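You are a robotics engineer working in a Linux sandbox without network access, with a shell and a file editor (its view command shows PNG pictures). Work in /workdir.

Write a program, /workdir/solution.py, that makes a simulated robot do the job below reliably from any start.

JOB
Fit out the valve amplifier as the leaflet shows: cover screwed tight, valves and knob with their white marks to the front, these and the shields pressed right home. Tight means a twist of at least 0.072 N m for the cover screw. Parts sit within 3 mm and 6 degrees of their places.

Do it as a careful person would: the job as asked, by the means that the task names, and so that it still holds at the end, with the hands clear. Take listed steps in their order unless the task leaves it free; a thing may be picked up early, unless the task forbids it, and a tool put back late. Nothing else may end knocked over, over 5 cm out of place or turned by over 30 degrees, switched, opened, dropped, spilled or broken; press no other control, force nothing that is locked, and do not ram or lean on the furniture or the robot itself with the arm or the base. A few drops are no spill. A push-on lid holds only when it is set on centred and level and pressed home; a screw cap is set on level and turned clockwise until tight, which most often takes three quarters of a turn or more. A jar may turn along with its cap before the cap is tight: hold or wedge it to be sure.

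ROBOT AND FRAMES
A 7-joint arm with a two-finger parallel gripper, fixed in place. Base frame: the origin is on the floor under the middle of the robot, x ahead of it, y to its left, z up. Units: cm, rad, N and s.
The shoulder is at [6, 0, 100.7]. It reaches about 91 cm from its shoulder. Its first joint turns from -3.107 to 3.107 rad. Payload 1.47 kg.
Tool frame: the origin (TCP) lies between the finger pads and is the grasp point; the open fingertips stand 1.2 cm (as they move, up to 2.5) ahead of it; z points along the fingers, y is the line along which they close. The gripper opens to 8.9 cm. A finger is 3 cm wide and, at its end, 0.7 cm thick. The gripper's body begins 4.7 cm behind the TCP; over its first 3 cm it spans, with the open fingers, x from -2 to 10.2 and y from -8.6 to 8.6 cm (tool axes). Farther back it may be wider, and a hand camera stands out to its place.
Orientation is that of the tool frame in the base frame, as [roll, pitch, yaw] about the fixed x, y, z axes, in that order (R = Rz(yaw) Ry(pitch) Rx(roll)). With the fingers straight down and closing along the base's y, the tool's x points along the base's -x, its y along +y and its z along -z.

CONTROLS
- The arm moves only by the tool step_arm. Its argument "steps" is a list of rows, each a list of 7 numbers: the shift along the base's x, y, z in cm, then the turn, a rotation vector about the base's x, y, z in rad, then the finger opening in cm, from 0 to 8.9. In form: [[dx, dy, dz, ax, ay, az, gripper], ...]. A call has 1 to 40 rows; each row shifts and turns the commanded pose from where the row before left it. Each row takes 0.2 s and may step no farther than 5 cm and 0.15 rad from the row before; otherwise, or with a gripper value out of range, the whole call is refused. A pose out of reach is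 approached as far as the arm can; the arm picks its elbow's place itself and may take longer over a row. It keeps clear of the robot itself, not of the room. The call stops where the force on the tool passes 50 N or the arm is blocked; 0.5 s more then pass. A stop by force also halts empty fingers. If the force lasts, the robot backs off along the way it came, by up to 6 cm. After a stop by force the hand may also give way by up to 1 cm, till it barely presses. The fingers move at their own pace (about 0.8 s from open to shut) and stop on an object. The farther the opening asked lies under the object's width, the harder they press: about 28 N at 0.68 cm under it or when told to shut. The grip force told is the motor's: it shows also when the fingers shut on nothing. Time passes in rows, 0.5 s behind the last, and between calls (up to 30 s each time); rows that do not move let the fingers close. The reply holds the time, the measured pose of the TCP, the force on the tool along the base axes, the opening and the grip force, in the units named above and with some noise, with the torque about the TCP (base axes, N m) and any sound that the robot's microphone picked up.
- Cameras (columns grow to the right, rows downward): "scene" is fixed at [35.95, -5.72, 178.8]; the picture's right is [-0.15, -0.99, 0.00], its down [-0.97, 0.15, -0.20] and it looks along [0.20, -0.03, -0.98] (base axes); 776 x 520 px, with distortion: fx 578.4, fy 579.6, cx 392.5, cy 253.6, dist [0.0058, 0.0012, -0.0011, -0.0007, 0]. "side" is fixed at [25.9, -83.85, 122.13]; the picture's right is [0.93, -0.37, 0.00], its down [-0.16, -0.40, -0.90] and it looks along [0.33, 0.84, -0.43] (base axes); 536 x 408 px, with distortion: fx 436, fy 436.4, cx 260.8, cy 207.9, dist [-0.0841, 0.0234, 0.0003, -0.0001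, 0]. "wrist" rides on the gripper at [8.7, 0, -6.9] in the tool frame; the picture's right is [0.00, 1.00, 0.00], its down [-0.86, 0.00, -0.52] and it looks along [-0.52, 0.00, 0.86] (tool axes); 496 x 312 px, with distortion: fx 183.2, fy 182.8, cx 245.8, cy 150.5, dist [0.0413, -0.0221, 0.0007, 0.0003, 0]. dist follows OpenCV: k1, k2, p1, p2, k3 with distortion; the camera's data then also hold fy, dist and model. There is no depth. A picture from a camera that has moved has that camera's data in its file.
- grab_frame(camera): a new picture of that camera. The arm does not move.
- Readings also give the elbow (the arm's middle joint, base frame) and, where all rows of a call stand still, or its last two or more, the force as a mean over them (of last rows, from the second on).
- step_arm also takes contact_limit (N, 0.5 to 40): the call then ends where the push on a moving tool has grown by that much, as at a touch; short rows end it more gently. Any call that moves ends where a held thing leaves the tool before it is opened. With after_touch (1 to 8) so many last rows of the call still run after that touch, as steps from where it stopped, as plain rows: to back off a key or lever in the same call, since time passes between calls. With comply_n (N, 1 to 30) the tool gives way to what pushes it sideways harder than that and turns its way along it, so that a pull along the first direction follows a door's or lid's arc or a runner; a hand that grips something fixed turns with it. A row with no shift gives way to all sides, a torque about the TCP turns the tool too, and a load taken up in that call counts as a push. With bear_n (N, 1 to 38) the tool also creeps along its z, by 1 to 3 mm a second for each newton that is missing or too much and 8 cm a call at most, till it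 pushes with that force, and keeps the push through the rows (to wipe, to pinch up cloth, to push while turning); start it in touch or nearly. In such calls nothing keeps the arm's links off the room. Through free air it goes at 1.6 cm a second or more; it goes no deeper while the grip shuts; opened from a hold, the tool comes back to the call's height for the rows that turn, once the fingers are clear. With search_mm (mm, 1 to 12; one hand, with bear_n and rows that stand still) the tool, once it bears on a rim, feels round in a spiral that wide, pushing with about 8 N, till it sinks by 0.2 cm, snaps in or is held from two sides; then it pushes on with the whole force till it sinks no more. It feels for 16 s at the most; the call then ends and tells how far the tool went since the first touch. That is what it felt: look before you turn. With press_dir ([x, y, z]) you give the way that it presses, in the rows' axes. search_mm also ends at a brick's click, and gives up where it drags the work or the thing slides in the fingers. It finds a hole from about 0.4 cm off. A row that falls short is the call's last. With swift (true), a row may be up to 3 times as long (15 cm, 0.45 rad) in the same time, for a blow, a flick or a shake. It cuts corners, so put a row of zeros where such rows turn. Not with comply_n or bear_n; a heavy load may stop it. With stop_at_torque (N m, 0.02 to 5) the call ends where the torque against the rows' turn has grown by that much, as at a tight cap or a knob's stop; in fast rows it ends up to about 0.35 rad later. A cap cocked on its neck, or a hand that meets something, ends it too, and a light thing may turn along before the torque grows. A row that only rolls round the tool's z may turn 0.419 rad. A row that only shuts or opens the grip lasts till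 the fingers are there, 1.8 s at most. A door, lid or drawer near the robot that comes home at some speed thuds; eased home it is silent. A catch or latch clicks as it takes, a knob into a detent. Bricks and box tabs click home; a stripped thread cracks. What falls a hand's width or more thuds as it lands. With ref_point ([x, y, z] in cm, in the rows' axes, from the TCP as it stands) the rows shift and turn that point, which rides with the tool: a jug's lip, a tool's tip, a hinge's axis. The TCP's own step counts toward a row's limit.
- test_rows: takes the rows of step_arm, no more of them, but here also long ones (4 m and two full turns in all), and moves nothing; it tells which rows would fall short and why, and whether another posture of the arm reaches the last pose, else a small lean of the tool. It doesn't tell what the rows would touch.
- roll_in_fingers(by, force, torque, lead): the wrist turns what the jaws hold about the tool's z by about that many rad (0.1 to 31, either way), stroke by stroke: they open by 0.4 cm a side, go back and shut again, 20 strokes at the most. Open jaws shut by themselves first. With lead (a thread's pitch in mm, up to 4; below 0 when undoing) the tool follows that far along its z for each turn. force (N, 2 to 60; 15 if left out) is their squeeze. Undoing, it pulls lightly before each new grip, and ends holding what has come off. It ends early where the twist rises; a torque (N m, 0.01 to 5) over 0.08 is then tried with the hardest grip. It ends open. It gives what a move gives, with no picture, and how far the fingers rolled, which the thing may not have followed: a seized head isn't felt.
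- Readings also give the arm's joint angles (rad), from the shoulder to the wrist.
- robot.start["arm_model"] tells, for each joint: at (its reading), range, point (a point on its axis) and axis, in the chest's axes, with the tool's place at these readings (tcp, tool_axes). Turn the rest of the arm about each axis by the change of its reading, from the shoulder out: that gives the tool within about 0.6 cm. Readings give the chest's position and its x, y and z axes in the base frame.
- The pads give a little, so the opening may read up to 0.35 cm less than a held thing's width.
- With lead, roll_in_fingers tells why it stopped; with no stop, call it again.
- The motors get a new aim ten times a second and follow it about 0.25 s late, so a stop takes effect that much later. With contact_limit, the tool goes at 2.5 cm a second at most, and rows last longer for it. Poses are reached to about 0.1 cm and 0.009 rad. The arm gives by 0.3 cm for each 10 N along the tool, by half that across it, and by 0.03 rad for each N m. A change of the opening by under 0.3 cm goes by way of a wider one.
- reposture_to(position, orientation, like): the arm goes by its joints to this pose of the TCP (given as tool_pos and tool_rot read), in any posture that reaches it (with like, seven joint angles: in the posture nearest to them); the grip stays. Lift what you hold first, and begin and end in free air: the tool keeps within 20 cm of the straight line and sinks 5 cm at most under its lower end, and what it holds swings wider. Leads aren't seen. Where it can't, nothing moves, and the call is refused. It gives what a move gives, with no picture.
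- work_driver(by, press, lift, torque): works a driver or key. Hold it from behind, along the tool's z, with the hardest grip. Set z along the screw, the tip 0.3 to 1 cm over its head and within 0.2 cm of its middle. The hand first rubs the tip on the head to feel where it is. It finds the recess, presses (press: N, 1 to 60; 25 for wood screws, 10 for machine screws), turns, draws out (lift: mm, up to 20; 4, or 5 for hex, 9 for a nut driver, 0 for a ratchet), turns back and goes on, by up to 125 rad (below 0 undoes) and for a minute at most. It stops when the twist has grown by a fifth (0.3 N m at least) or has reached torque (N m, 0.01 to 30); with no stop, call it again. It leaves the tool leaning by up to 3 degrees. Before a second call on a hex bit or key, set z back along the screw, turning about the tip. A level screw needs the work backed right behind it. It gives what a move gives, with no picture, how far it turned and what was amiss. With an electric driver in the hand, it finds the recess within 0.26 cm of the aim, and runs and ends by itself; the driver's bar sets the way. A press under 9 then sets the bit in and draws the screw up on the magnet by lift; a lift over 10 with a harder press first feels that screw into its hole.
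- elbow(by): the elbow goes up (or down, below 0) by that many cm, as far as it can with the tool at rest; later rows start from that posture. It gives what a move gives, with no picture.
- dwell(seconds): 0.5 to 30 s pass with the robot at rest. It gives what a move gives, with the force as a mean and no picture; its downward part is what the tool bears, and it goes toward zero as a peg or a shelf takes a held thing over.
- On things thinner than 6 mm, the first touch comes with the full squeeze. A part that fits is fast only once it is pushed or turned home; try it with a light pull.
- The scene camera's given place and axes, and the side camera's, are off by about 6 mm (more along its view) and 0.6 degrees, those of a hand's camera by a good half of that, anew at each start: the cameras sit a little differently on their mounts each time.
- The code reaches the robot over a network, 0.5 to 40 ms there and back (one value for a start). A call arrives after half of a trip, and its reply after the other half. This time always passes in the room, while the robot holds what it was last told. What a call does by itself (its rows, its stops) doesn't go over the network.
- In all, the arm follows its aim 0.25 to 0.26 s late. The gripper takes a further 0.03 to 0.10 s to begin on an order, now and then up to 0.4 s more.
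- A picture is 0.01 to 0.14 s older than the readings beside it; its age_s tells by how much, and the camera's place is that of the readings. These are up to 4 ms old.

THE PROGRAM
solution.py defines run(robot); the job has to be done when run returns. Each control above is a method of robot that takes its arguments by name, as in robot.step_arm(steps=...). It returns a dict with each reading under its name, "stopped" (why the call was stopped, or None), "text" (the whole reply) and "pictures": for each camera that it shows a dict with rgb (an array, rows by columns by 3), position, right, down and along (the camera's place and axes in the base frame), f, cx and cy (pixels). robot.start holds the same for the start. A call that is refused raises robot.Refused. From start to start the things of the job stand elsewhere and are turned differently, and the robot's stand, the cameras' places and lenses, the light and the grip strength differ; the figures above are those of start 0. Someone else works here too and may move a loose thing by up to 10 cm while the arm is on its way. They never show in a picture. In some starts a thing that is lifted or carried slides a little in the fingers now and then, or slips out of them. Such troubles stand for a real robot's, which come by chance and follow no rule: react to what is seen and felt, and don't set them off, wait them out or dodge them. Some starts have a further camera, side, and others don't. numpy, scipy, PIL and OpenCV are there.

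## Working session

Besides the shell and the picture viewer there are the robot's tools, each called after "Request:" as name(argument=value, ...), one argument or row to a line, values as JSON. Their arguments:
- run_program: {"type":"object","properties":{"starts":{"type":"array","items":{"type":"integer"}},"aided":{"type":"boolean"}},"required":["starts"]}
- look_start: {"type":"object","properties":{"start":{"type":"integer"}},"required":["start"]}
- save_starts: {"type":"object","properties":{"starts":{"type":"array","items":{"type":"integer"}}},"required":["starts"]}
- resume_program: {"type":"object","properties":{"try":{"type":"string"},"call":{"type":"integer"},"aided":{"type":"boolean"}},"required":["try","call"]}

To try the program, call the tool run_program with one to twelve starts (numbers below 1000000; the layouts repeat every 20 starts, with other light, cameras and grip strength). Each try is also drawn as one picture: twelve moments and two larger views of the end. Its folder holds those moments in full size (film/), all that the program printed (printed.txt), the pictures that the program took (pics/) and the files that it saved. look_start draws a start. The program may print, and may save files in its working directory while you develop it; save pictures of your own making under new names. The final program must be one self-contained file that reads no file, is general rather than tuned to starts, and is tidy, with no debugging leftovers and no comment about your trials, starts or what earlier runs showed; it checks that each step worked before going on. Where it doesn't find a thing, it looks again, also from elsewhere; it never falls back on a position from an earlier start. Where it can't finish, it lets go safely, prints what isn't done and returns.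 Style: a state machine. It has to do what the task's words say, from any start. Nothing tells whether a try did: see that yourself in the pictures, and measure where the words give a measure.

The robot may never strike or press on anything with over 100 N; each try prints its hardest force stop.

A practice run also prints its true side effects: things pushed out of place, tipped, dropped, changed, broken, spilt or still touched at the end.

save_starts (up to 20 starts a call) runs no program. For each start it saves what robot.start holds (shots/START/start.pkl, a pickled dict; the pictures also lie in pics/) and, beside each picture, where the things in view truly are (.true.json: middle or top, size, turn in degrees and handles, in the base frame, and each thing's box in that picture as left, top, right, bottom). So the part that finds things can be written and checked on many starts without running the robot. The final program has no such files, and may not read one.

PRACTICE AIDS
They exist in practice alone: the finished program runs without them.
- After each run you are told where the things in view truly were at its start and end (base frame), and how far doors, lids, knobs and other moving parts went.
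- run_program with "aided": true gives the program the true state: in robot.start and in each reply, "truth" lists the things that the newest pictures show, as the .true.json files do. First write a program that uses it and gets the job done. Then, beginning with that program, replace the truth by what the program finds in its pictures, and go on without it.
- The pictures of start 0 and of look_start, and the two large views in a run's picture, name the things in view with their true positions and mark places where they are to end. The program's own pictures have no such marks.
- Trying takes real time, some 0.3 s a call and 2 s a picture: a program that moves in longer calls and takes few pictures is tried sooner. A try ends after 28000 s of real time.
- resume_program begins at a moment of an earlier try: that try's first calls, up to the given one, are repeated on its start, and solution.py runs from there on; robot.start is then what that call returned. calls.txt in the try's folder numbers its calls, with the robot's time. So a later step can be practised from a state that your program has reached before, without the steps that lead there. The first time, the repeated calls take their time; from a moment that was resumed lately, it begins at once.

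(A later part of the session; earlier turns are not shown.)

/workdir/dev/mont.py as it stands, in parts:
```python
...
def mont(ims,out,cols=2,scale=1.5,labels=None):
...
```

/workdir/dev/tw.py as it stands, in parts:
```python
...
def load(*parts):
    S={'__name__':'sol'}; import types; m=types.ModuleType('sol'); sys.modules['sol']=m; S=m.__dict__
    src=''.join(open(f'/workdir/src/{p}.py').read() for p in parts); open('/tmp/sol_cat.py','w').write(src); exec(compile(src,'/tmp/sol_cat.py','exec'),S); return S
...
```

```bash
cd /workdir; cat dev/base.py; cat dev/e14.py; cat dev/cam.py; cat dev/mont.py; ls runs runs/017* runs/017*/pics; cat shots/0/pics/000_scene.true.json | head -80
```

```text
import math, pickle, time
import numpy as np, cv2
from scipy.spatial.transform import Rotation as Rot
np.set_printoptions(precision=3, suppress=True, linewidth=200)

def rz(a):
    c, s = math.cos(a), math.sin(a)
    return np.array([[c, -s, 0], [s, c, 0], [0, 0, 1.0]])
def ry(a):
    c, s = math.cos(a), math.sin(a)
    return np.array([[c, 0, s], [0, 1.0, 0], [-s, 0, c]])
def rod(v):
    return cv2.Rodrigues(np.asarray(v, float))[0]
def logr(R):
    return Rot.from_matrix(R).as_rotvec()
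def tool_R(yaw=0.0, tilt=0.0):
    """camera towards yaw; tilt>0 swings the fingers towards the camera side"""
    return rz(yaw) @ ry(-tilt) @ np.diag([1.0, -1.0, -1.0])
CAM_P = np.array([8.66, 0, -7.05]); CAM_A = np.array([-0.5168, 0, 0.856])
class Kin:
    def __init__(s, start):
        m = start['arm_model']; o = np.array(start['chest position']); C = np.array(start['chest axes']).T
        s.q0 = np.array(m['at']); s.lim = np.array(m['range'])
        s.pt = np.array(m['point']) @ C.T + o; s.ax = np.array(m['axis']) @ C.T
        s.ax /= np.linalg.norm(s.ax, axis=1)[:, None]
        s.p0 = C @ m['tcp'] + o; s.R0 = Rot.from_euler('xyz', start['tool_rot']).as_matrix()
    def fk(s, q):
        R = np.eye(3); t = np.zeros(3); P = np.empty((7, 3)); A = np.empty((7, 3))
        for i in range(7):
            P[i] = R @ s.pt[i] + t; A[i] = R @ s.ax[i]
            Q = rod(A[i] * (q[i] - s.q0[i])); R = Q @ R; t = Q @ (t - P[i]) + P[i]
        return R @ s.p0 + t, R @ s.R0, P, A
    def ik(s, p, R, q=None):
        if q is None:
            az = math.atan2(p[1], p[0] - s.pt[0][0]); psi = (math.atan2(R[0, 1], -R[1, 1]) - az + math.pi) % (2 * math.pi) - math.pi
            q = np.array([az, 0.3, 0, 1.6, 0, 1.2, -psi])
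        q = q.copy(); free = [0, 1, 3, 4, 5, 6]
        for it in range(40):
            pp, RR, P, A = s.fk(q)
            e = np.r_[p - pp, 30 * logr(R @ RR.T)]
            if np.abs(e).max() < 0.02: return q
            J = np.vstack([np.cross(A, pp - P).T, 30 * A.T])[:, free]
            dq = np.linalg.solve(J.T @ J + 1.0 * np.eye(6), J.T @ e)
            q[free] += dq * min(1, 0.5 / np.abs(dq).max())
            q[3] = max(q[3], 0.45)
        return None
class Arm:
    def __init__(s, robot):
        s.r = robot; s.log = []; s.take(robot.start); s.grip = min(8.9, robot.start['finger_gap'])
        s.cp, s.cR = s.p.copy(), s.R.copy(); s.kin = Kin(robot.start)
    def take(s, d):
        s.last = d
        if 'tool_pos' in d:
            s.p = np.array(d['tool_pos'], float); s.R = Rot.from_euler('xyz', d['tool_rot']).as_matrix(); s.q = np.array(d['joint angles'])
        return d
    def send(s, rows, **kw):
        while rows:
            d = s.take(s.r.step_arm(steps=rows[:40], **kw)); rows = rows[40:]
            if d['stopped'] or 'out of reach' in d['text']:
                print('STOP', d['text'].replace('\n', ' | ')); s.cp, s.cR = s.p.copy(), s.R.copy(); return False
        return True
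    def move(s, p, R=None, grip=None, lin=4.5, ang=0.14, hold=0, **kw):
        if R is None: R = s.cR
        if grip is not None: s.grip = grip
        dp = np.array(p) - s.cp; rv = logr(R @ s.cR.T)
        n = max(1, math.ceil(np.linalg.norm(dp) / lin), math.ceil(np.linalg.norm(rv) / ang))
        rows = [[*map(float, dp / n), *map(float, rv / n), float(s.grip)]] * n + [[0, 0, 0, 0, 0, 0, float(s.grip)]] * hold
        if s.send(rows, **kw): s.cp, s.cR = np.array(p, float), R
        return s.last
    def jmove(s, p, R, hold=1):
        q1 = s.kin.ik(np.array(p, float), R)
        if q1 is None or (q1 < s.kin.lim[:, 0]).any() or (q1 > s.kin.lim[:, 1]).any():
            print('NO IK', p, q1); return False
        q0 = s.q; n = 2
        e0 = s.cp - s.kin.fk(q0)[0]; r0 = logr(s.cR @ s.kin.fk(q0)[1].T)
        while True:
            poses = [(s.cp, s.cR)]
            for k in range(1, n):
                f = k / n; pp, RR = s.kin.fk(q0 + (q1 - q0) * f)[:2]; pp = pp + e0 * (1 - f)
                pp[2] = max(pp[2], s.cp[2] + (p[2] - s.cp[2]) * f)
                poses.append((pp, rod(r0 * (1 - f)) @ RR))
            poses.append((np.array(p, float), R))
            rows = np.array([[*(b[0] - a[0]), *logr(b[1] @ a[1].T), s.grip] for a, b in zip(poses, poses[1:])])
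            if np.linalg.norm(rows[:, :3], axis=1).max() < 4.8 and np.linalg.norm(rows[:, 3:6], axis=1).max() < 0.145: break
            n += 1
        ok = s.send(rows.tolist() + [[0, 0, 0, 0, 0, 0, float(s.grip)]] * hold)
        if ok: s.cp, s.cR = np.array(p, float), R
        s.qwant = q1
        return ok
    def shot(s, tag='', cam='wrist'):
        d = s.r.grab_frame(camera=cam)
        s.log.append(dict(tag=tag, cam=cam, pic=d['pictures'][cam], p=s.p.copy(), R=s.R.copy(), cp=s.cp.copy(), cR=s.cR.copy(), d={k: v for k, v in d.items() if k != 'pictures'}, last={k: v for k, v in s.last.items() if k != 'pictures'}))
        return d
    def view(s, target, dist, yaw=0.0, tilt=0.0, tag='', via=None):
        R = tool_R(yaw, tilt)
        p = np.array(target) - R @ (CAM_A * dist + CAM_P)
        if via:
            s.move([s.cp[0], s.cp[1], max(via, s.cp[2])])
            if not s.jmove([p[0], p[1], max(via, p[2])], R): return
            s.move(p, R, hold=2)
        elif not s.jmove(p, R, hold=2): return
        s.take(s.r.dwell(seconds=0.5))
        print(tag, np.round(p, 2), np.round(s.p - p, 2), np.round(logr(s.R @ R.T), 4), s.q, s.q - s.qwant)
        return s.shot(tag)
    def save(s):
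        pickle.dump(s.log, open('log.pkl', 'wb'))
    def say(s, tag=''):
        d = s.last
        extra = [l for l in d['text'].split('\n') if l.split(':')[0] not in ('t', 'tool_pos', 'tool_rot', 'force', 'moment', 'finger_gap', 'gripper_force', 'joint angles', 'elbow', 'chest position', 'chest axes', "joints allow a turn about the tool's z of")]
        print(f"{tag} t={d['t']} p={s.p + s.b} dp={s.p - s.cp} dR={logr(s.R @ s.cR.T)} F={d['force']} M={d['moment']} gap={d['finger_gap']} gf={d['gripper_force']} J3={s.q[2]}", [e[:150] for e in extra])
    def bias(s):
        s.b = np.zeros(3)
    def rep(s, P, R):
        p = np.array(P) - s.b
        q = s.kin.ik(p, R)
        s.take(s.r.reposture_to(position=p.tolist(), orientation=Rot.from_matrix(R).as_euler('xyz').tolist(), like=q.tolist()))
        s.cp, s.cR = p, R
    def to(s, P, R=None, n=0, **kw):
        """move from the measured pose"""
        R = s.cR if R is None else R
        P = np.array(P, float); s.move(P, R, **kw)
        for i in range(n):
            if np.linalg.norm(s.p - P) < 0.06: break
            s.move(s.cp + 0.8 * (P - s.p), R)
    def raw(s, rows, **kw):
        s.take(s.r.step_arm(steps=[list(map(float, r)) for r in rows], **kw))
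    def tr(s, *names):
        d = s.shot('tr')
        for x in d['truth']:
            if any(n in x['name'] for n in names) and 'block' not in x['name']: print('    ', x['name'][-12:], *[x[k] for k in ('centre', 'yaw', 'tilt', 'pivot', 'now') if k in x])
    def fingers(s, g, n=1):
        s.grip = g; s.raw([[0, 0, 0, 0, 0, 0, g]] * n)
    def get(s, name, cam='wrist', near=None):
        T = [x for x in s.shot('get', cam)['truth'] if x['name'] == name]
        if near is not None: T.sort(key=lambda x: np.hypot(*(np.array(x['centre'][:2]) - near[:2])))
        return T[0]
    def tipto(s, X, R, tip, n=4, tol=0.05):
        s.to(X - R @ tip, R)
        for i in range(n):
            e = X - (s.p + s.R @ tip)
            if np.linalg.norm(e) < tol: break
            s.move(s.cp + 0.8 * e, R)
def run(robot):
    a = Arm(robot); a.bias()
    C = np.array([53.8, -8.0]); rad = math.radians
    def tr(name, near):
        x = a.get(name, near=np.array(near)); print('       truth', x['centre'], x['yaw'], x['tilt'])
    def full(tag):
        a.say(tag)
    def job(name, at, mark, yaw, zg, zb, opening, w, uv, ztouch, lift=97, err=(0, 0, 0)):
        print('=====', name, err)
        R = tool_R(rad(yaw)); P = np.array([*at, zg])
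        a.fingers(opening); a.rep([*at, lift], R); a.to(P + [0, 0, 6], R); a.shot('pre ' + name); a.to(P, R, n=2, lin=2); a.fingers(w - 0.7); full('grip')
        L = a.p[2] - zb
        a.to(P + [0, 0, 2.5], lin=1); a.to([*at, lift]); a.take(robot.dwell(seconds=0.5)); full('up'); tr(name, at)
        R = tool_R(rad(yaw + 180 - mark + err[2])); X = np.array([*(C + uv + err[:2]), ztouch + 0.4])
        a.rep([*X[:2], lift], R); off = np.array([0, 0, L]); a.tipto(X + [0, 0, 2], R, off, 0); a.tipto(X, R, off); full('over'); tr(name, X)
        a.raw([[0, 0, -0.15, 0, 0, 0, a.grip]] * 40, contact_limit=3); full('touch'); print('   bottom', a.p + a.R @ off)
        a.raw([[0, 0, 0, 0, 0, 0, a.grip]] * 8, bear_n=20, search_mm=3); full('search'); print('   bottom', a.p + a.R @ off); tr(name, X)
        a.raw([[0, 0, 0, 0, 0, 0, a.grip]] * 8, bear_n=26); full('bear'); print('   bottom', a.p + a.R @ off)
        a.raw([[0, 0, 0, 0, 0, 0, a.grip]] * 8, bear_n=1); full('relax'); print('   bottom', a.p + a.R @ off)
        a.raw([[0, 0, 0.05, 0, 0, 0, a.grip]] * 4 + [[0, 0, 0, 0, 0, 0, a.grip]] * 3); full('pull'); print('   bottom', a.p + a.R @ off)
        a.raw([[0, 0, 0, 0, 0, 0, a.grip]] * 8, bear_n=15); full('again'); print('   bottom', a.p + a.R @ off)
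        a.raw([[0, 0, 0, 0, 0, 0, a.grip]] * 8, bear_n=1)
        a.fingers(opening); a.cp = a.p.copy(); a.to([*a.p[:2], lift]); tr(name, X)
    job('volume knob', (52.9, -27.6), -140, -100, 75.9, 73.0, 4.0, 2.8, (-6.6, 0), 80.3)
    job('rectifier valve', (65.8, 16.9), -141, -110, 82.3, 74.1, 5.0, 3.6, (-0.2, 0), 78.8, 101, (0.15, 0.1, 4))
    job('driver valve', (57.8, 16.3), -126, -90, 81, 74.1, 4.4, 3.0, (-6, -6.8), 80.3, 101)
    job('driver valve', (53.3, 23.3), 159, -160, 81, 74.1, 4.4, 3.0, (-6, 6.8), 80.3, 101, (0.1, -0.15, -6))
    job('valve shield', (44.2, -31.2), 180, 90, 80, 73, 5.8, 4.2, (-6, -6.8), 86.6, 101)
    job('valve shield', (45.7, -41.5), 180, 90, 80, 73, 5.8, 4.2, (-6, 6.8), 86.6, 101, (0.15, 0.15, 0))
    job('power valve', (61.3, 23.8), 144, -140, 83.3, 74.1, 6.0, 4.6, (-0.4, -11.8), 78.8, 103)
    job('power valve', (69.3, 24.3), -161, -90, 83.3, 74.1, 6.0, 4.6, (-0.4, 11.8), 78.8, 103, (-0.15, 0.1, -4))
    a.save()
import numpy as np, cv2
def K(p): return np.array([[p['f'],0,p['cx']],[0,p.get('fy',p['f']),p['cy']],[0,0,1.0]])
def Rc(p): return np.array([p['right'],p['down'],p['along']],float).T
def ray(p,uv):
    n=cv2.undistortPoints(np.array(uv,float).reshape(-1,1,2),K(p),np.array(p['dist'],float)).reshape(-1,2)
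    return np.c_[n,np.ones(len(n))]@Rc(p).T
def onz(p,uv,z):
    r=ray(p,uv); o=np.array(p['position'])
    return o+r*((z-o[2])/r[:,2:3])
def proj(p,X):
    c=(np.array(X,float).reshape(-1,3)-p['position'])@Rc(p)
    return cv2.projectPoints(c,np.zeros(3),np.zeros(3),K(p),np.array(p['dist'],float))[0].reshape(-1,2)
def rect(p,c,z,half,res,yaw=0):
    """top view: up = +x (turned by yaw), left = +y"""
    n=[int(2*h/res) for h in half]
    u=half[0]-(np.arange(n[0])+.5)*res; v=half[1]-(np.arange(n[1])+.5)*res
    U,V=np.meshgrid(u,v,indexing='ij'); cs,sn=np.cos(yaw),np.sin(yaw)
    X=np.stack([c[0]+cs*U-sn*V,c[1]+sn*U+cs*V,np.full_like(U,z)],-1).reshape(-1,3)
    q=(X-p['position'])@Rc(p); x=q[:,0]/q[:,2]; y=q[:,1]/q[:,2]; r2=x*x+y*y; k=p['dist']
    d=1+k[0]*r2+k[1]*r2*r2
    xd=x*d+2*k[2]*x*y+k[3]*(r2+2*x*x); yd=y*d+k[2]*(r2+2*y*y)+2*k[3]*x*y
    bad=(q[:,2]<1)|(r2>3.2)
    mx=np.where(bad,-9,p['f']*xd+p['cx']); my=p['fy']*yd+p['cy']
    return cv2.remap(p['rgb'],mx.reshape(n).astype('f4'),my.reshape(n).astype('f4'),cv2.INTER_CUBIC)
from scipy.spatial.transform import Rotation as Rot
def corr(p,m):
    q=dict(p); R=Rc(p); q['position']=np.array(p['position'])+R@m[:3]; R=R@Rot.from_rotvec(m[3:6]).as_matrix()
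    q['right'],q['down'],q['along']=R.T; return q
def grid(im,half,res,step=1.0,gain=1.5):
    im=np.clip(im*gain,0,255).astype('u1').copy(); h,w=im.shape[:2]
    for u in np.arange(-int(half[0]/step),int(half[0]/step)+1)*step:
        for v in np.arange(-int(half[1]/step),int(half[1]/step)+1)*step:
            cv2.circle(im,(int((half[1]-v)/res),int((half[0]-u)/res)),2 if (u or v) else 3,(255,0,0) if (u or v) else (0,255,255),-1)
    return im
import sys,pickle,cv2,numpy as np
def mont(ims,out,cols=2,scale=1.5,labels=None):
    ims=[cv2.resize(i,None,fx=scale,fy=scale,interpolation=cv2.INTER_CUBIC) for i in ims]
    h=max(i.shape[0] for i in ims);w=max(i.shape[1] for i in ims)
    rows=(len(ims)+cols-1)//cols
    M=np.zeros((rows*h,cols*w,3),np.uint8)
    for k,i in enumerate(ims):
        i=i.copy()
        if labels: cv2.putText(i,str(labels[k]),(4,16),0,0.5,(255,255,0),1)
        M[(k//cols)*h:(k//cols)*h+i.shape[0],(k%cols)*w:(k%cols)*w+i.shape[1]]=i
    cv2.imwrite(out,M[:,:,::-1])
if __name__=='__main__':
    L=pickle.load(open(sys.argv[1]+'/log.pkl','rb'))
    idx=eval(sys.argv[2]); sc=float(sys.argv[3]) if len(sys.argv)>3 else 1.5
    cols=int(sys.argv[4]) if len(sys.argv)>4 else 2
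    mont([L[i]['pic']['rgb'] for i in idx],'v/a.png',cols,sc,[f"{i} {L[i]['tag']}" for i in idx])
runs:
002_start0
003_start0
004_start0
005_start0
006_start0
007_start0
008_start0
009_start19
010_start19
011_start0
012_start0
013_start0
014_start0
015_start0
016_start0
017_start0

runs/017_start0:
calls.txt
film
film.png
pics
printed.txt
solution.py

runs/017_start0/pics:
000_scene.json
000_scene.png
000_side.json
000_side.png
000_wrist.json
000_wrist.png
005_wrist.json
005_wrist.png
014_wrist.json
014_wrist.png
023_wrist.json
023_wrist.png
027_wrist.json
027_wrist.png
037_wrist.json
037_wrist.png
042_wrist.json
042_wrist.png
052_wrist.json
052_wrist.png
061_wrist.json
061_wrist.png
065_wrist.json
065_wrist.png
075_wrist.json
075_wrist.png
080_wrist.json
080_wrist.png
089_wrist.json
089_wrist.png
098_wrist.json
098_wrist.png
102_wrist.json
102_wrist.png
112_wrist.json
112_wrist.png
117_wrist.json
117_wrist.png
126_wrist.json
126_wrist.png
132_wrist.json
132_wrist.png
136_wrist.json
136_wrist.png
145_wrist.json
145_wrist.png
150_wrist.json
150_wrist.png
158_wrist.json
158_wrist.png
165_wrist.json
165_wrist.png
169_wrist.json
169_wrist.png
178_wrist.json
178_wrist.png
182_wrist.json
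182_wrist.png
191_wrist.json
191_wrist.png
199_wrist.json
199_wrist.png
203_wrist.json
203_wrist.png
212_wrist.json
212_wrist.png
216_wrist.json
216_wrist.png
225_wrist.json
225_wrist.png
230_wrist.json
230_wrist.png
234_wrist.json
234_wrist.png
242_wrist.json
242_wrist.png
{"time_s": 0.0, "things": [{"name": "amplifier chassis", "centre": [53.8, -8.0, 78.5], "size": [30.0, 20.0, 11.0], "yaw": -90.0, "tilt": 0, "foot_top_z": [73.0, 84.0], "box": [298, 203, 483, 343]}, {"name": "transformer cover", "centre": [52.6, -36.4, 75.6], "size": [10.0, 5.6, 5.2], "yaw": -88.0, "tilt": 0, "foot_top_z": [73.0, 78.2], "box": [511, 235, 578, 280]}, {"name": "cover screw", "centre": [62.6, -36.9, 75.6], "size": [0.9, 0.9, 2.0], "yaw": 164.0, "tilt": 0, "foot_top_z": [74.6, 76.6], "box": [532, 202, 538, 207]}, {"name": "cover screw", "centre": [61.6, -40.3, 75.6], "size": [0.9, 0.9, 2.0], "yaw": 164.0, "tilt": 0, "foot_top_z": [74.6, 76.6], "box": [552, 205, 557, 210]}, {"name": "volume knob", "centre": [52.9, -27.6, 73.9], "size": [2.8, 2.8, 1.8], "yaw": -50.0, "tilt": 0, "foot_top_z": [73.0, 74.8], "box": [486, 258, 502, 273]}, {"name": "rectifier valve", "centre": [65.8, 16.9, 79.5], "size": [3.6, 3.6, 10.9], "yaw": -141.0, "tilt": 0, "foot_top_z": [74.1, 85.0], "box": [224, 211, 255, 241]}, {"name": "driver valve", "centre": [53.3, 23.3, 78.6], "size": [3.0, 3.0, 9.0], "yaw": 159.0, "tilt": 0, "foot_top_z": [74.1, 83.1], "box": [199, 292, 226, 312]}, {"name": "driver valve", "centre": [57.8, 16.3, 78.6], "size": [3.0, 3.0, 9.0], "yaw": -126.0, "tilt": 0, "foot_top_z": [74.1, 83.1], "box": [237, 259, 262, 283]}, {"name": "power valve", "centre": [61.3, 23.8, 80.4], "size": [4.6, 4.6, 12.7], "yaw": 144.0, "tilt": 0, "foot_top_z": [74.1, 86.8], "box": [183, 239, 220, 270]}, {"name": "power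 valve", "centre": [69.3, 24.3, 80.4], "size": [4.6, 4.6, 12.7], "yaw": -161.0, "tilt": 0, "foot_top_z": [74.1, 86.8], "box": [176, 195, 213, 229]}, {"name": "valve shield", "centre": [44.2, -31.2, 77.1], "size": [4.2, 4.2, 8.1], "yaw": 180.0, "tilt": 0, "foot_top_z": [73.0, 81.1], "box": [510, 292, 544, 321]}, {"name": "valve shield", "centre": [45.7, -41.5, 77.1], "size": [4.2, 4.2, 8.1], "yaw": 179.0, "tilt": 0, "foot_top_z": [73.0, 81.1], "box": [563, 274, 601, 304]}, {"name": "cross screwdriver", "centre": [45.0, 36.0, 74.5], "size": [20.4, 3.4, 3.1], "yaw": -90.0, "tilt": 0, "foot_top_z": [73.0, 76.1], "handles": [[45.0, 41.6, 74.5]], "box": [91, 352, 212, 380]}, {"name": "electric cross screwdriver", "centre": [62.7, 38.5, 88.9], "size": [4.2, 4.2, 13.4], "yaw": -90.0, "tilt": 0, "foot_top_z": [82.2, 95.6], "box": [57, 228, 119, 268]}, {"name": "woofer screw", "centre": [52.3, 33.1, 75.6], "size": [0.9, 0.9, 2.0], "yaw": 180.0, "tilt": 0, "foot_top_z": [74.6, 76.6], "box": [159, 315, 165, 321]}, {"name": "woofer screw", "centre": [52.3, 36.7, 75.6], "size": [0.9, 0.9, 2.0], "yaw": 180.0, "tilt": 0, "foot_top_z": [74.6, 76.6], "box": [139, 318, 146, 323]}]}
```

View /workdir/start0/pics/000_scene.png

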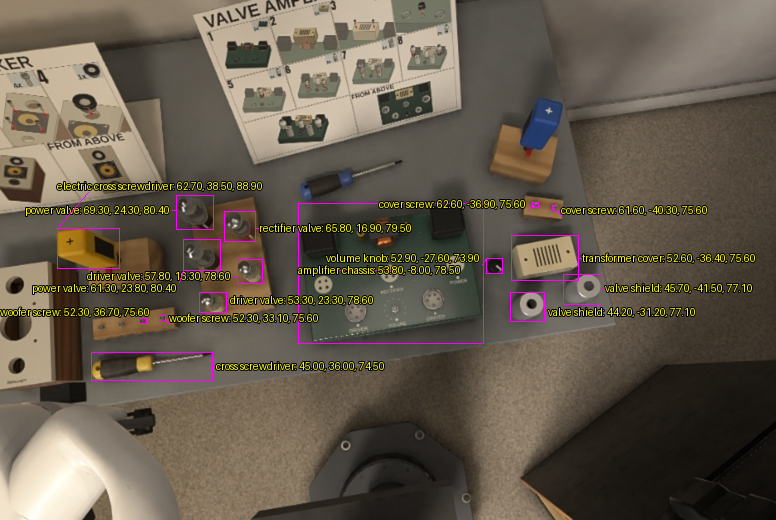

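```bash
cd /workdir; ls v | head -80; python3 -c "
import pickle
for r in ['002','003','016']:
    L=pickle.load(open(f'runs/{r}_start0/log.pkl','rb')); print(r,[(i,l['tag']) for i,l in enumerate(L)])
"
```

```text
a.png
b.png
m0.png
m1.png
m2.png
m3.png
m4.png
002 [(0, 'chassis_top'), (1, 'chassis_top2'), (2, 'chassis_obl'), (3, 'chassis_front'), (4, 'chassis_frontl'), (5, 'chassis_back'), (6, 'chassis_back_top'), (7, 'cover'), (8, 'cover_top'), (9, 'screws_top'), (10, 'driver'), (11, 'driver_top'), (12, 'driver_side'), (13, 'leaflet'), (14, 'leaflet2'), (15, 'leaflet3'), (16, 'rack'), (17, 'rack_top'), (18, 'rack_low'), (19, 'rack_side')]
003 [(0, 'rack_top'), (1, 'g'), (2, 'g'), (3, 'rack_a'), (4, 'rack_b'), (5, 'rack_c'), (6, 'ch0'), (7, 'ch90'), (8, 'ch150'), (9, 'ch-90'), (10, 'ch-150'), (11, 'ch0b'), (12, 'knob_top'), (13, 'driver'), (14, 'driver_top'), (15, 'leaflet')]
016 [(0, 'tr'), (1, 'tr'), (2, 'tr'), (3, 'tr'), (4, 'tr'), (5, 'tr'), (6, 'tr'), (7, 'tr'), (8, 'tr'), (9, 'tr'), (10, 'tr'), (11, 'tr')]
```

```bash
cd /workdir; python3 -c "
import sys,pickle; sys.path.insert(0,'dev')
from mont import *
L=pickle.load(open('runs/002_start0/log.pkl','rb'))
M=pickle.load(open('runs/003_start0/log.pkl','rb'))
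mont([L[14]['pic']['rgb'],M[15]['pic']['rgb']],'v/a.png',1,2.0)
"
```

```text
(no output)
```

View /workdir/v/a.png

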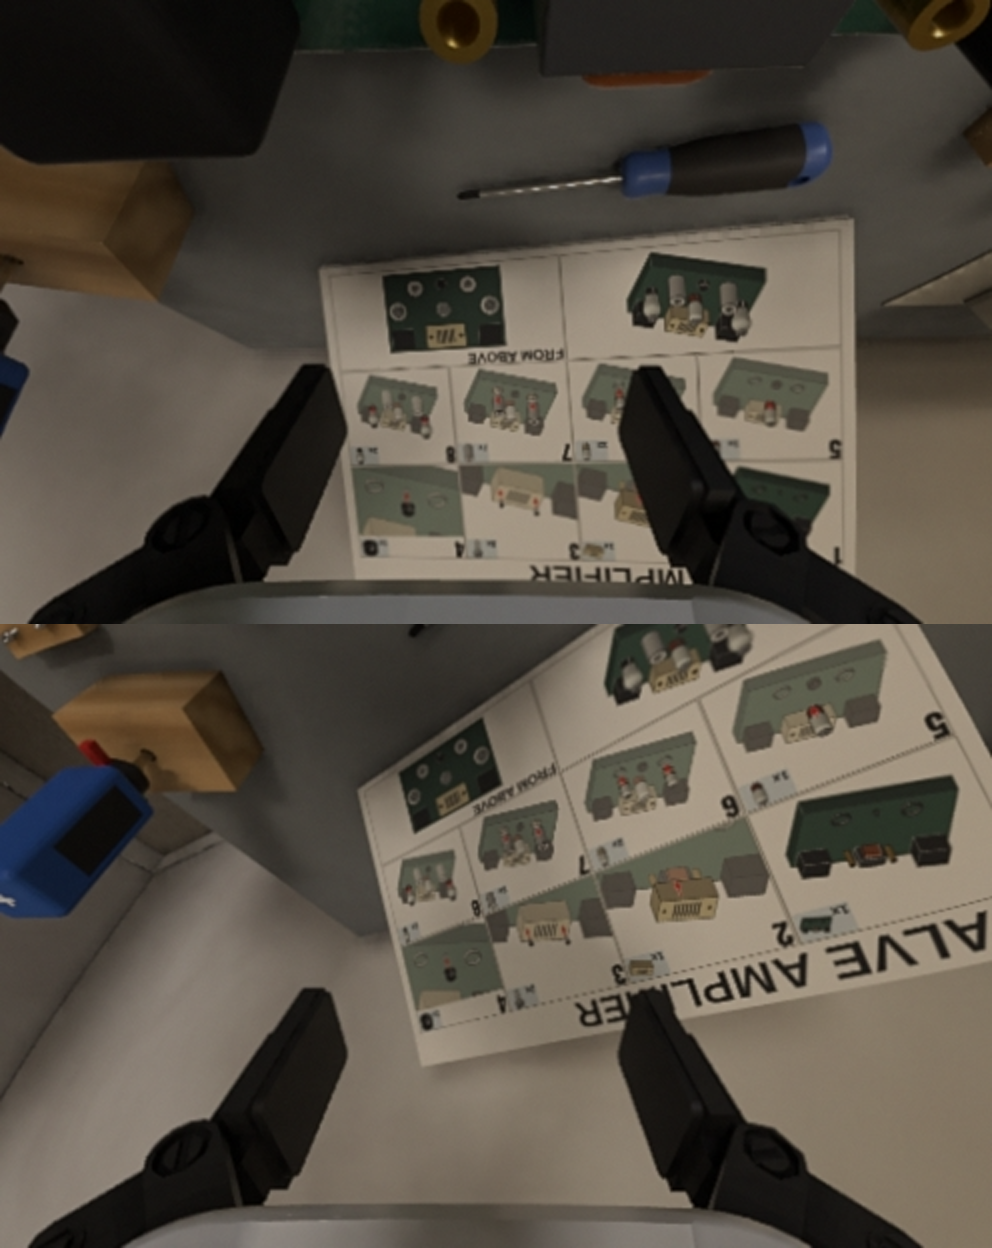

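```bash
cd /workdir; python3 -c "
import sys,pickle,cv2; sys.path.insert(0,'dev')
from mont import *
f=lambda n: cv2.imread(f'runs/017_start0/pics/{n:03d}_wrist.png')[:,:,::-1]
N=[5,14,23,42,52,61,80,89,98]
mont([f(n) for n in N],'v/a.png',3,1.0,N)
N=[150,158,165,212,216,225,234,242,182]
mont([f(n) for n in N],'v/b.png',3,1.0,N)
"; cat runs/017_start0/calls.txt | head -50
```

```text
1 1.3 s step_arm
2 6.0 s reposture_to
3 7.3 s step_arm
4 7.3 s grab_frame
5 8.5 s step_arm
6 9.2 s step_arm
7 9.9 s step_arm
8 11.5 s step_arm
9 12.7 s step_arm
10 14.2 s step_arm
11 15.2 s dwell
12 15.2 s grab_frame
13 17.1 s reposture_to
14 18.2 s step_arm
15 18.9 s step_arm
16 19.6 s step_arm
17 20.4 s step_arm
18 21.1 s step_arm
19 21.8 s step_arm
20 21.8 s grab_frame
21 23.7 s step_arm
22 26.7 s step_arm
23 26.7 s grab_frame
24 28.9 s step_arm
25 31.0 s step_arm
26 32.9 s step_arm
27 35.0 s step_arm
28 37.1 s step_arm
29 38.0 s step_arm
30 39.4 s step_arm
31 39.4 s grab_frame
32 40.3 s step_arm
33 42.2 s reposture_to
34 44.0 s step_arm
35 44.0 s grab_frame
36 45.3 s step_arm
37 46.8 s step_arm
38 47.5 s step_arm
39 49.2 s step_arm
40 50.3 s step_arm
41 51.8 s step_arm
42 52.8 s dwell
43 52.8 s grab_frame
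44 54.5 s reposture_to
45 55.7 s step_arm
46 56.5 s step_arm
47 57.2 s step_arm
48 57.9 s step_arm
49 58.6 s step_arm
50 59.3 s step_arm
```

View /workdir/v/a.png

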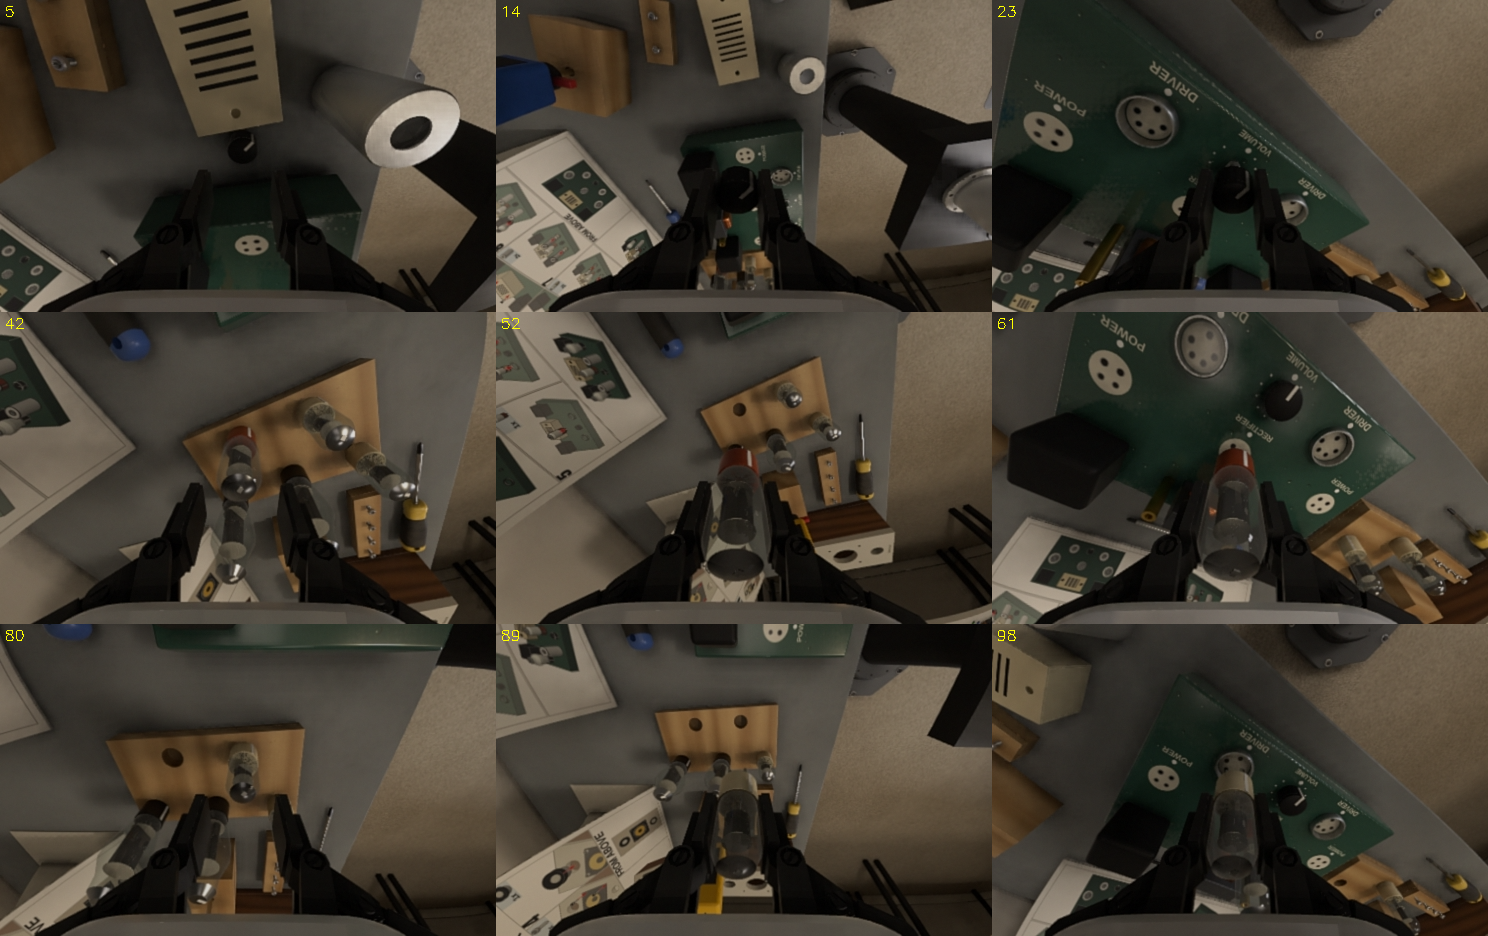

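View /workdir/v/b.png

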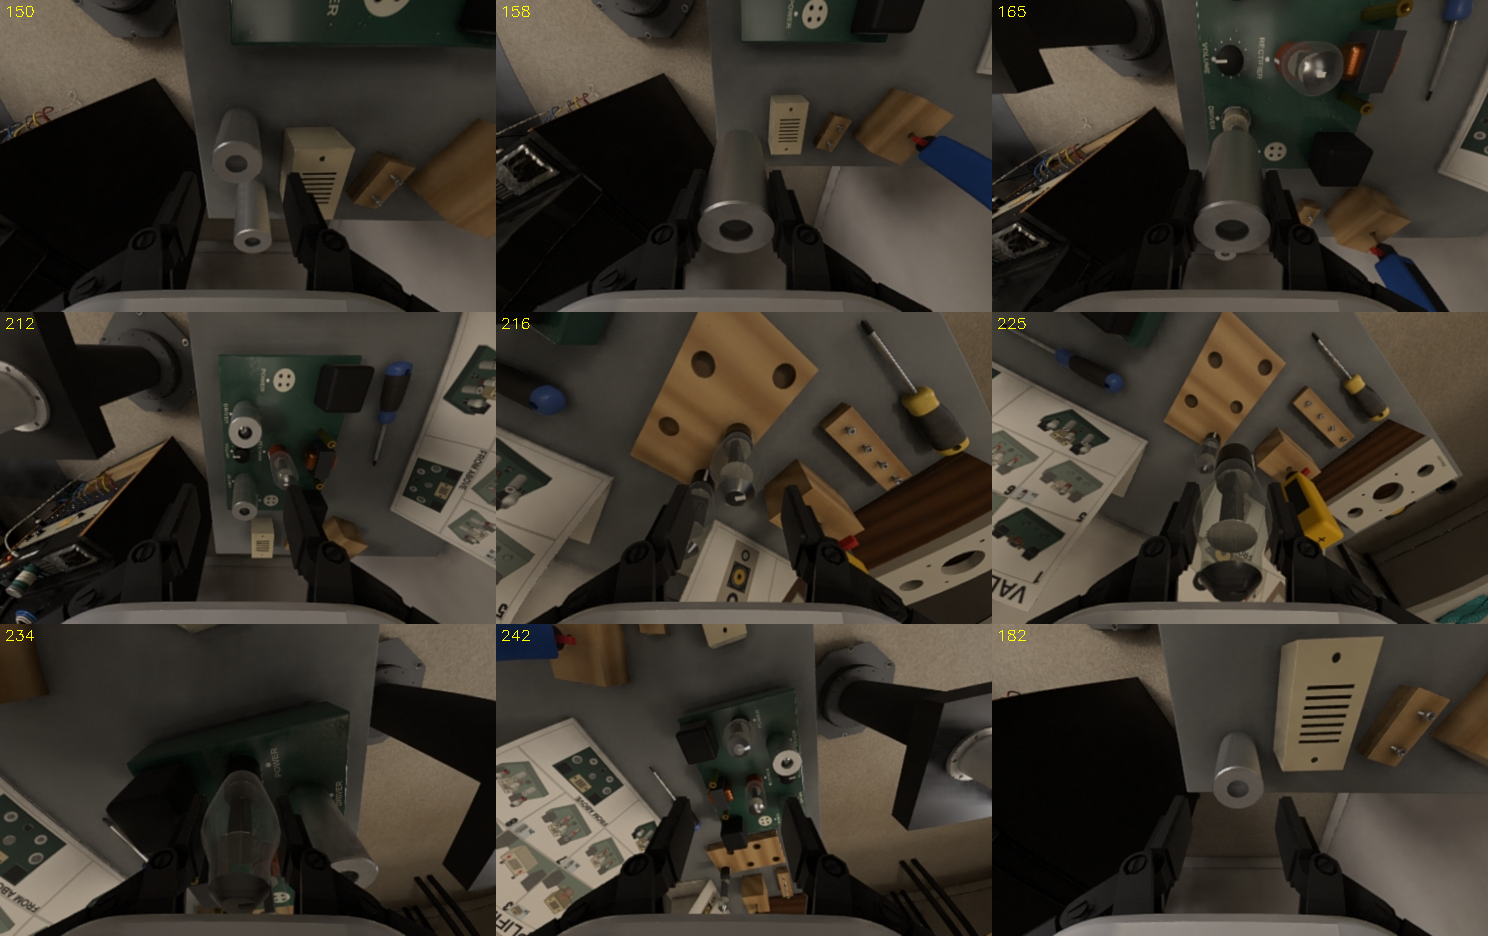

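```bash
cd /workdir; python3 -c "
import sys,pickle,cv2,numpy as np; sys.path.insert(0,'dev')
from mont import *
f=lambda n: cv2.imread(f'runs/017_start0/pics/{n:03d}_wrist.png')[:,:,::-1]
g=lambda im: np.clip(im*1.7,0,255).astype('u1')
ims=[g(f(42)[70:210,200:420]),g(f(80)[100:240,110:330]),g(f(89)[120:260,130:350]),g(f(225)[110:250,130:350]),g(f(117)[80:220,130:350]),g(f(126)[110:250,130:350])]
mont(ims,'v/a.png',2,3.2)
M=pickle.load(open('runs/003_start0/log.pkl','rb'))
mont([g(M[i]['pic']['rgb'][30:250,110:400]) for i in (0,3,4,5)],'v/b.png',2,2.4)
"
```

```text
(no output)
```

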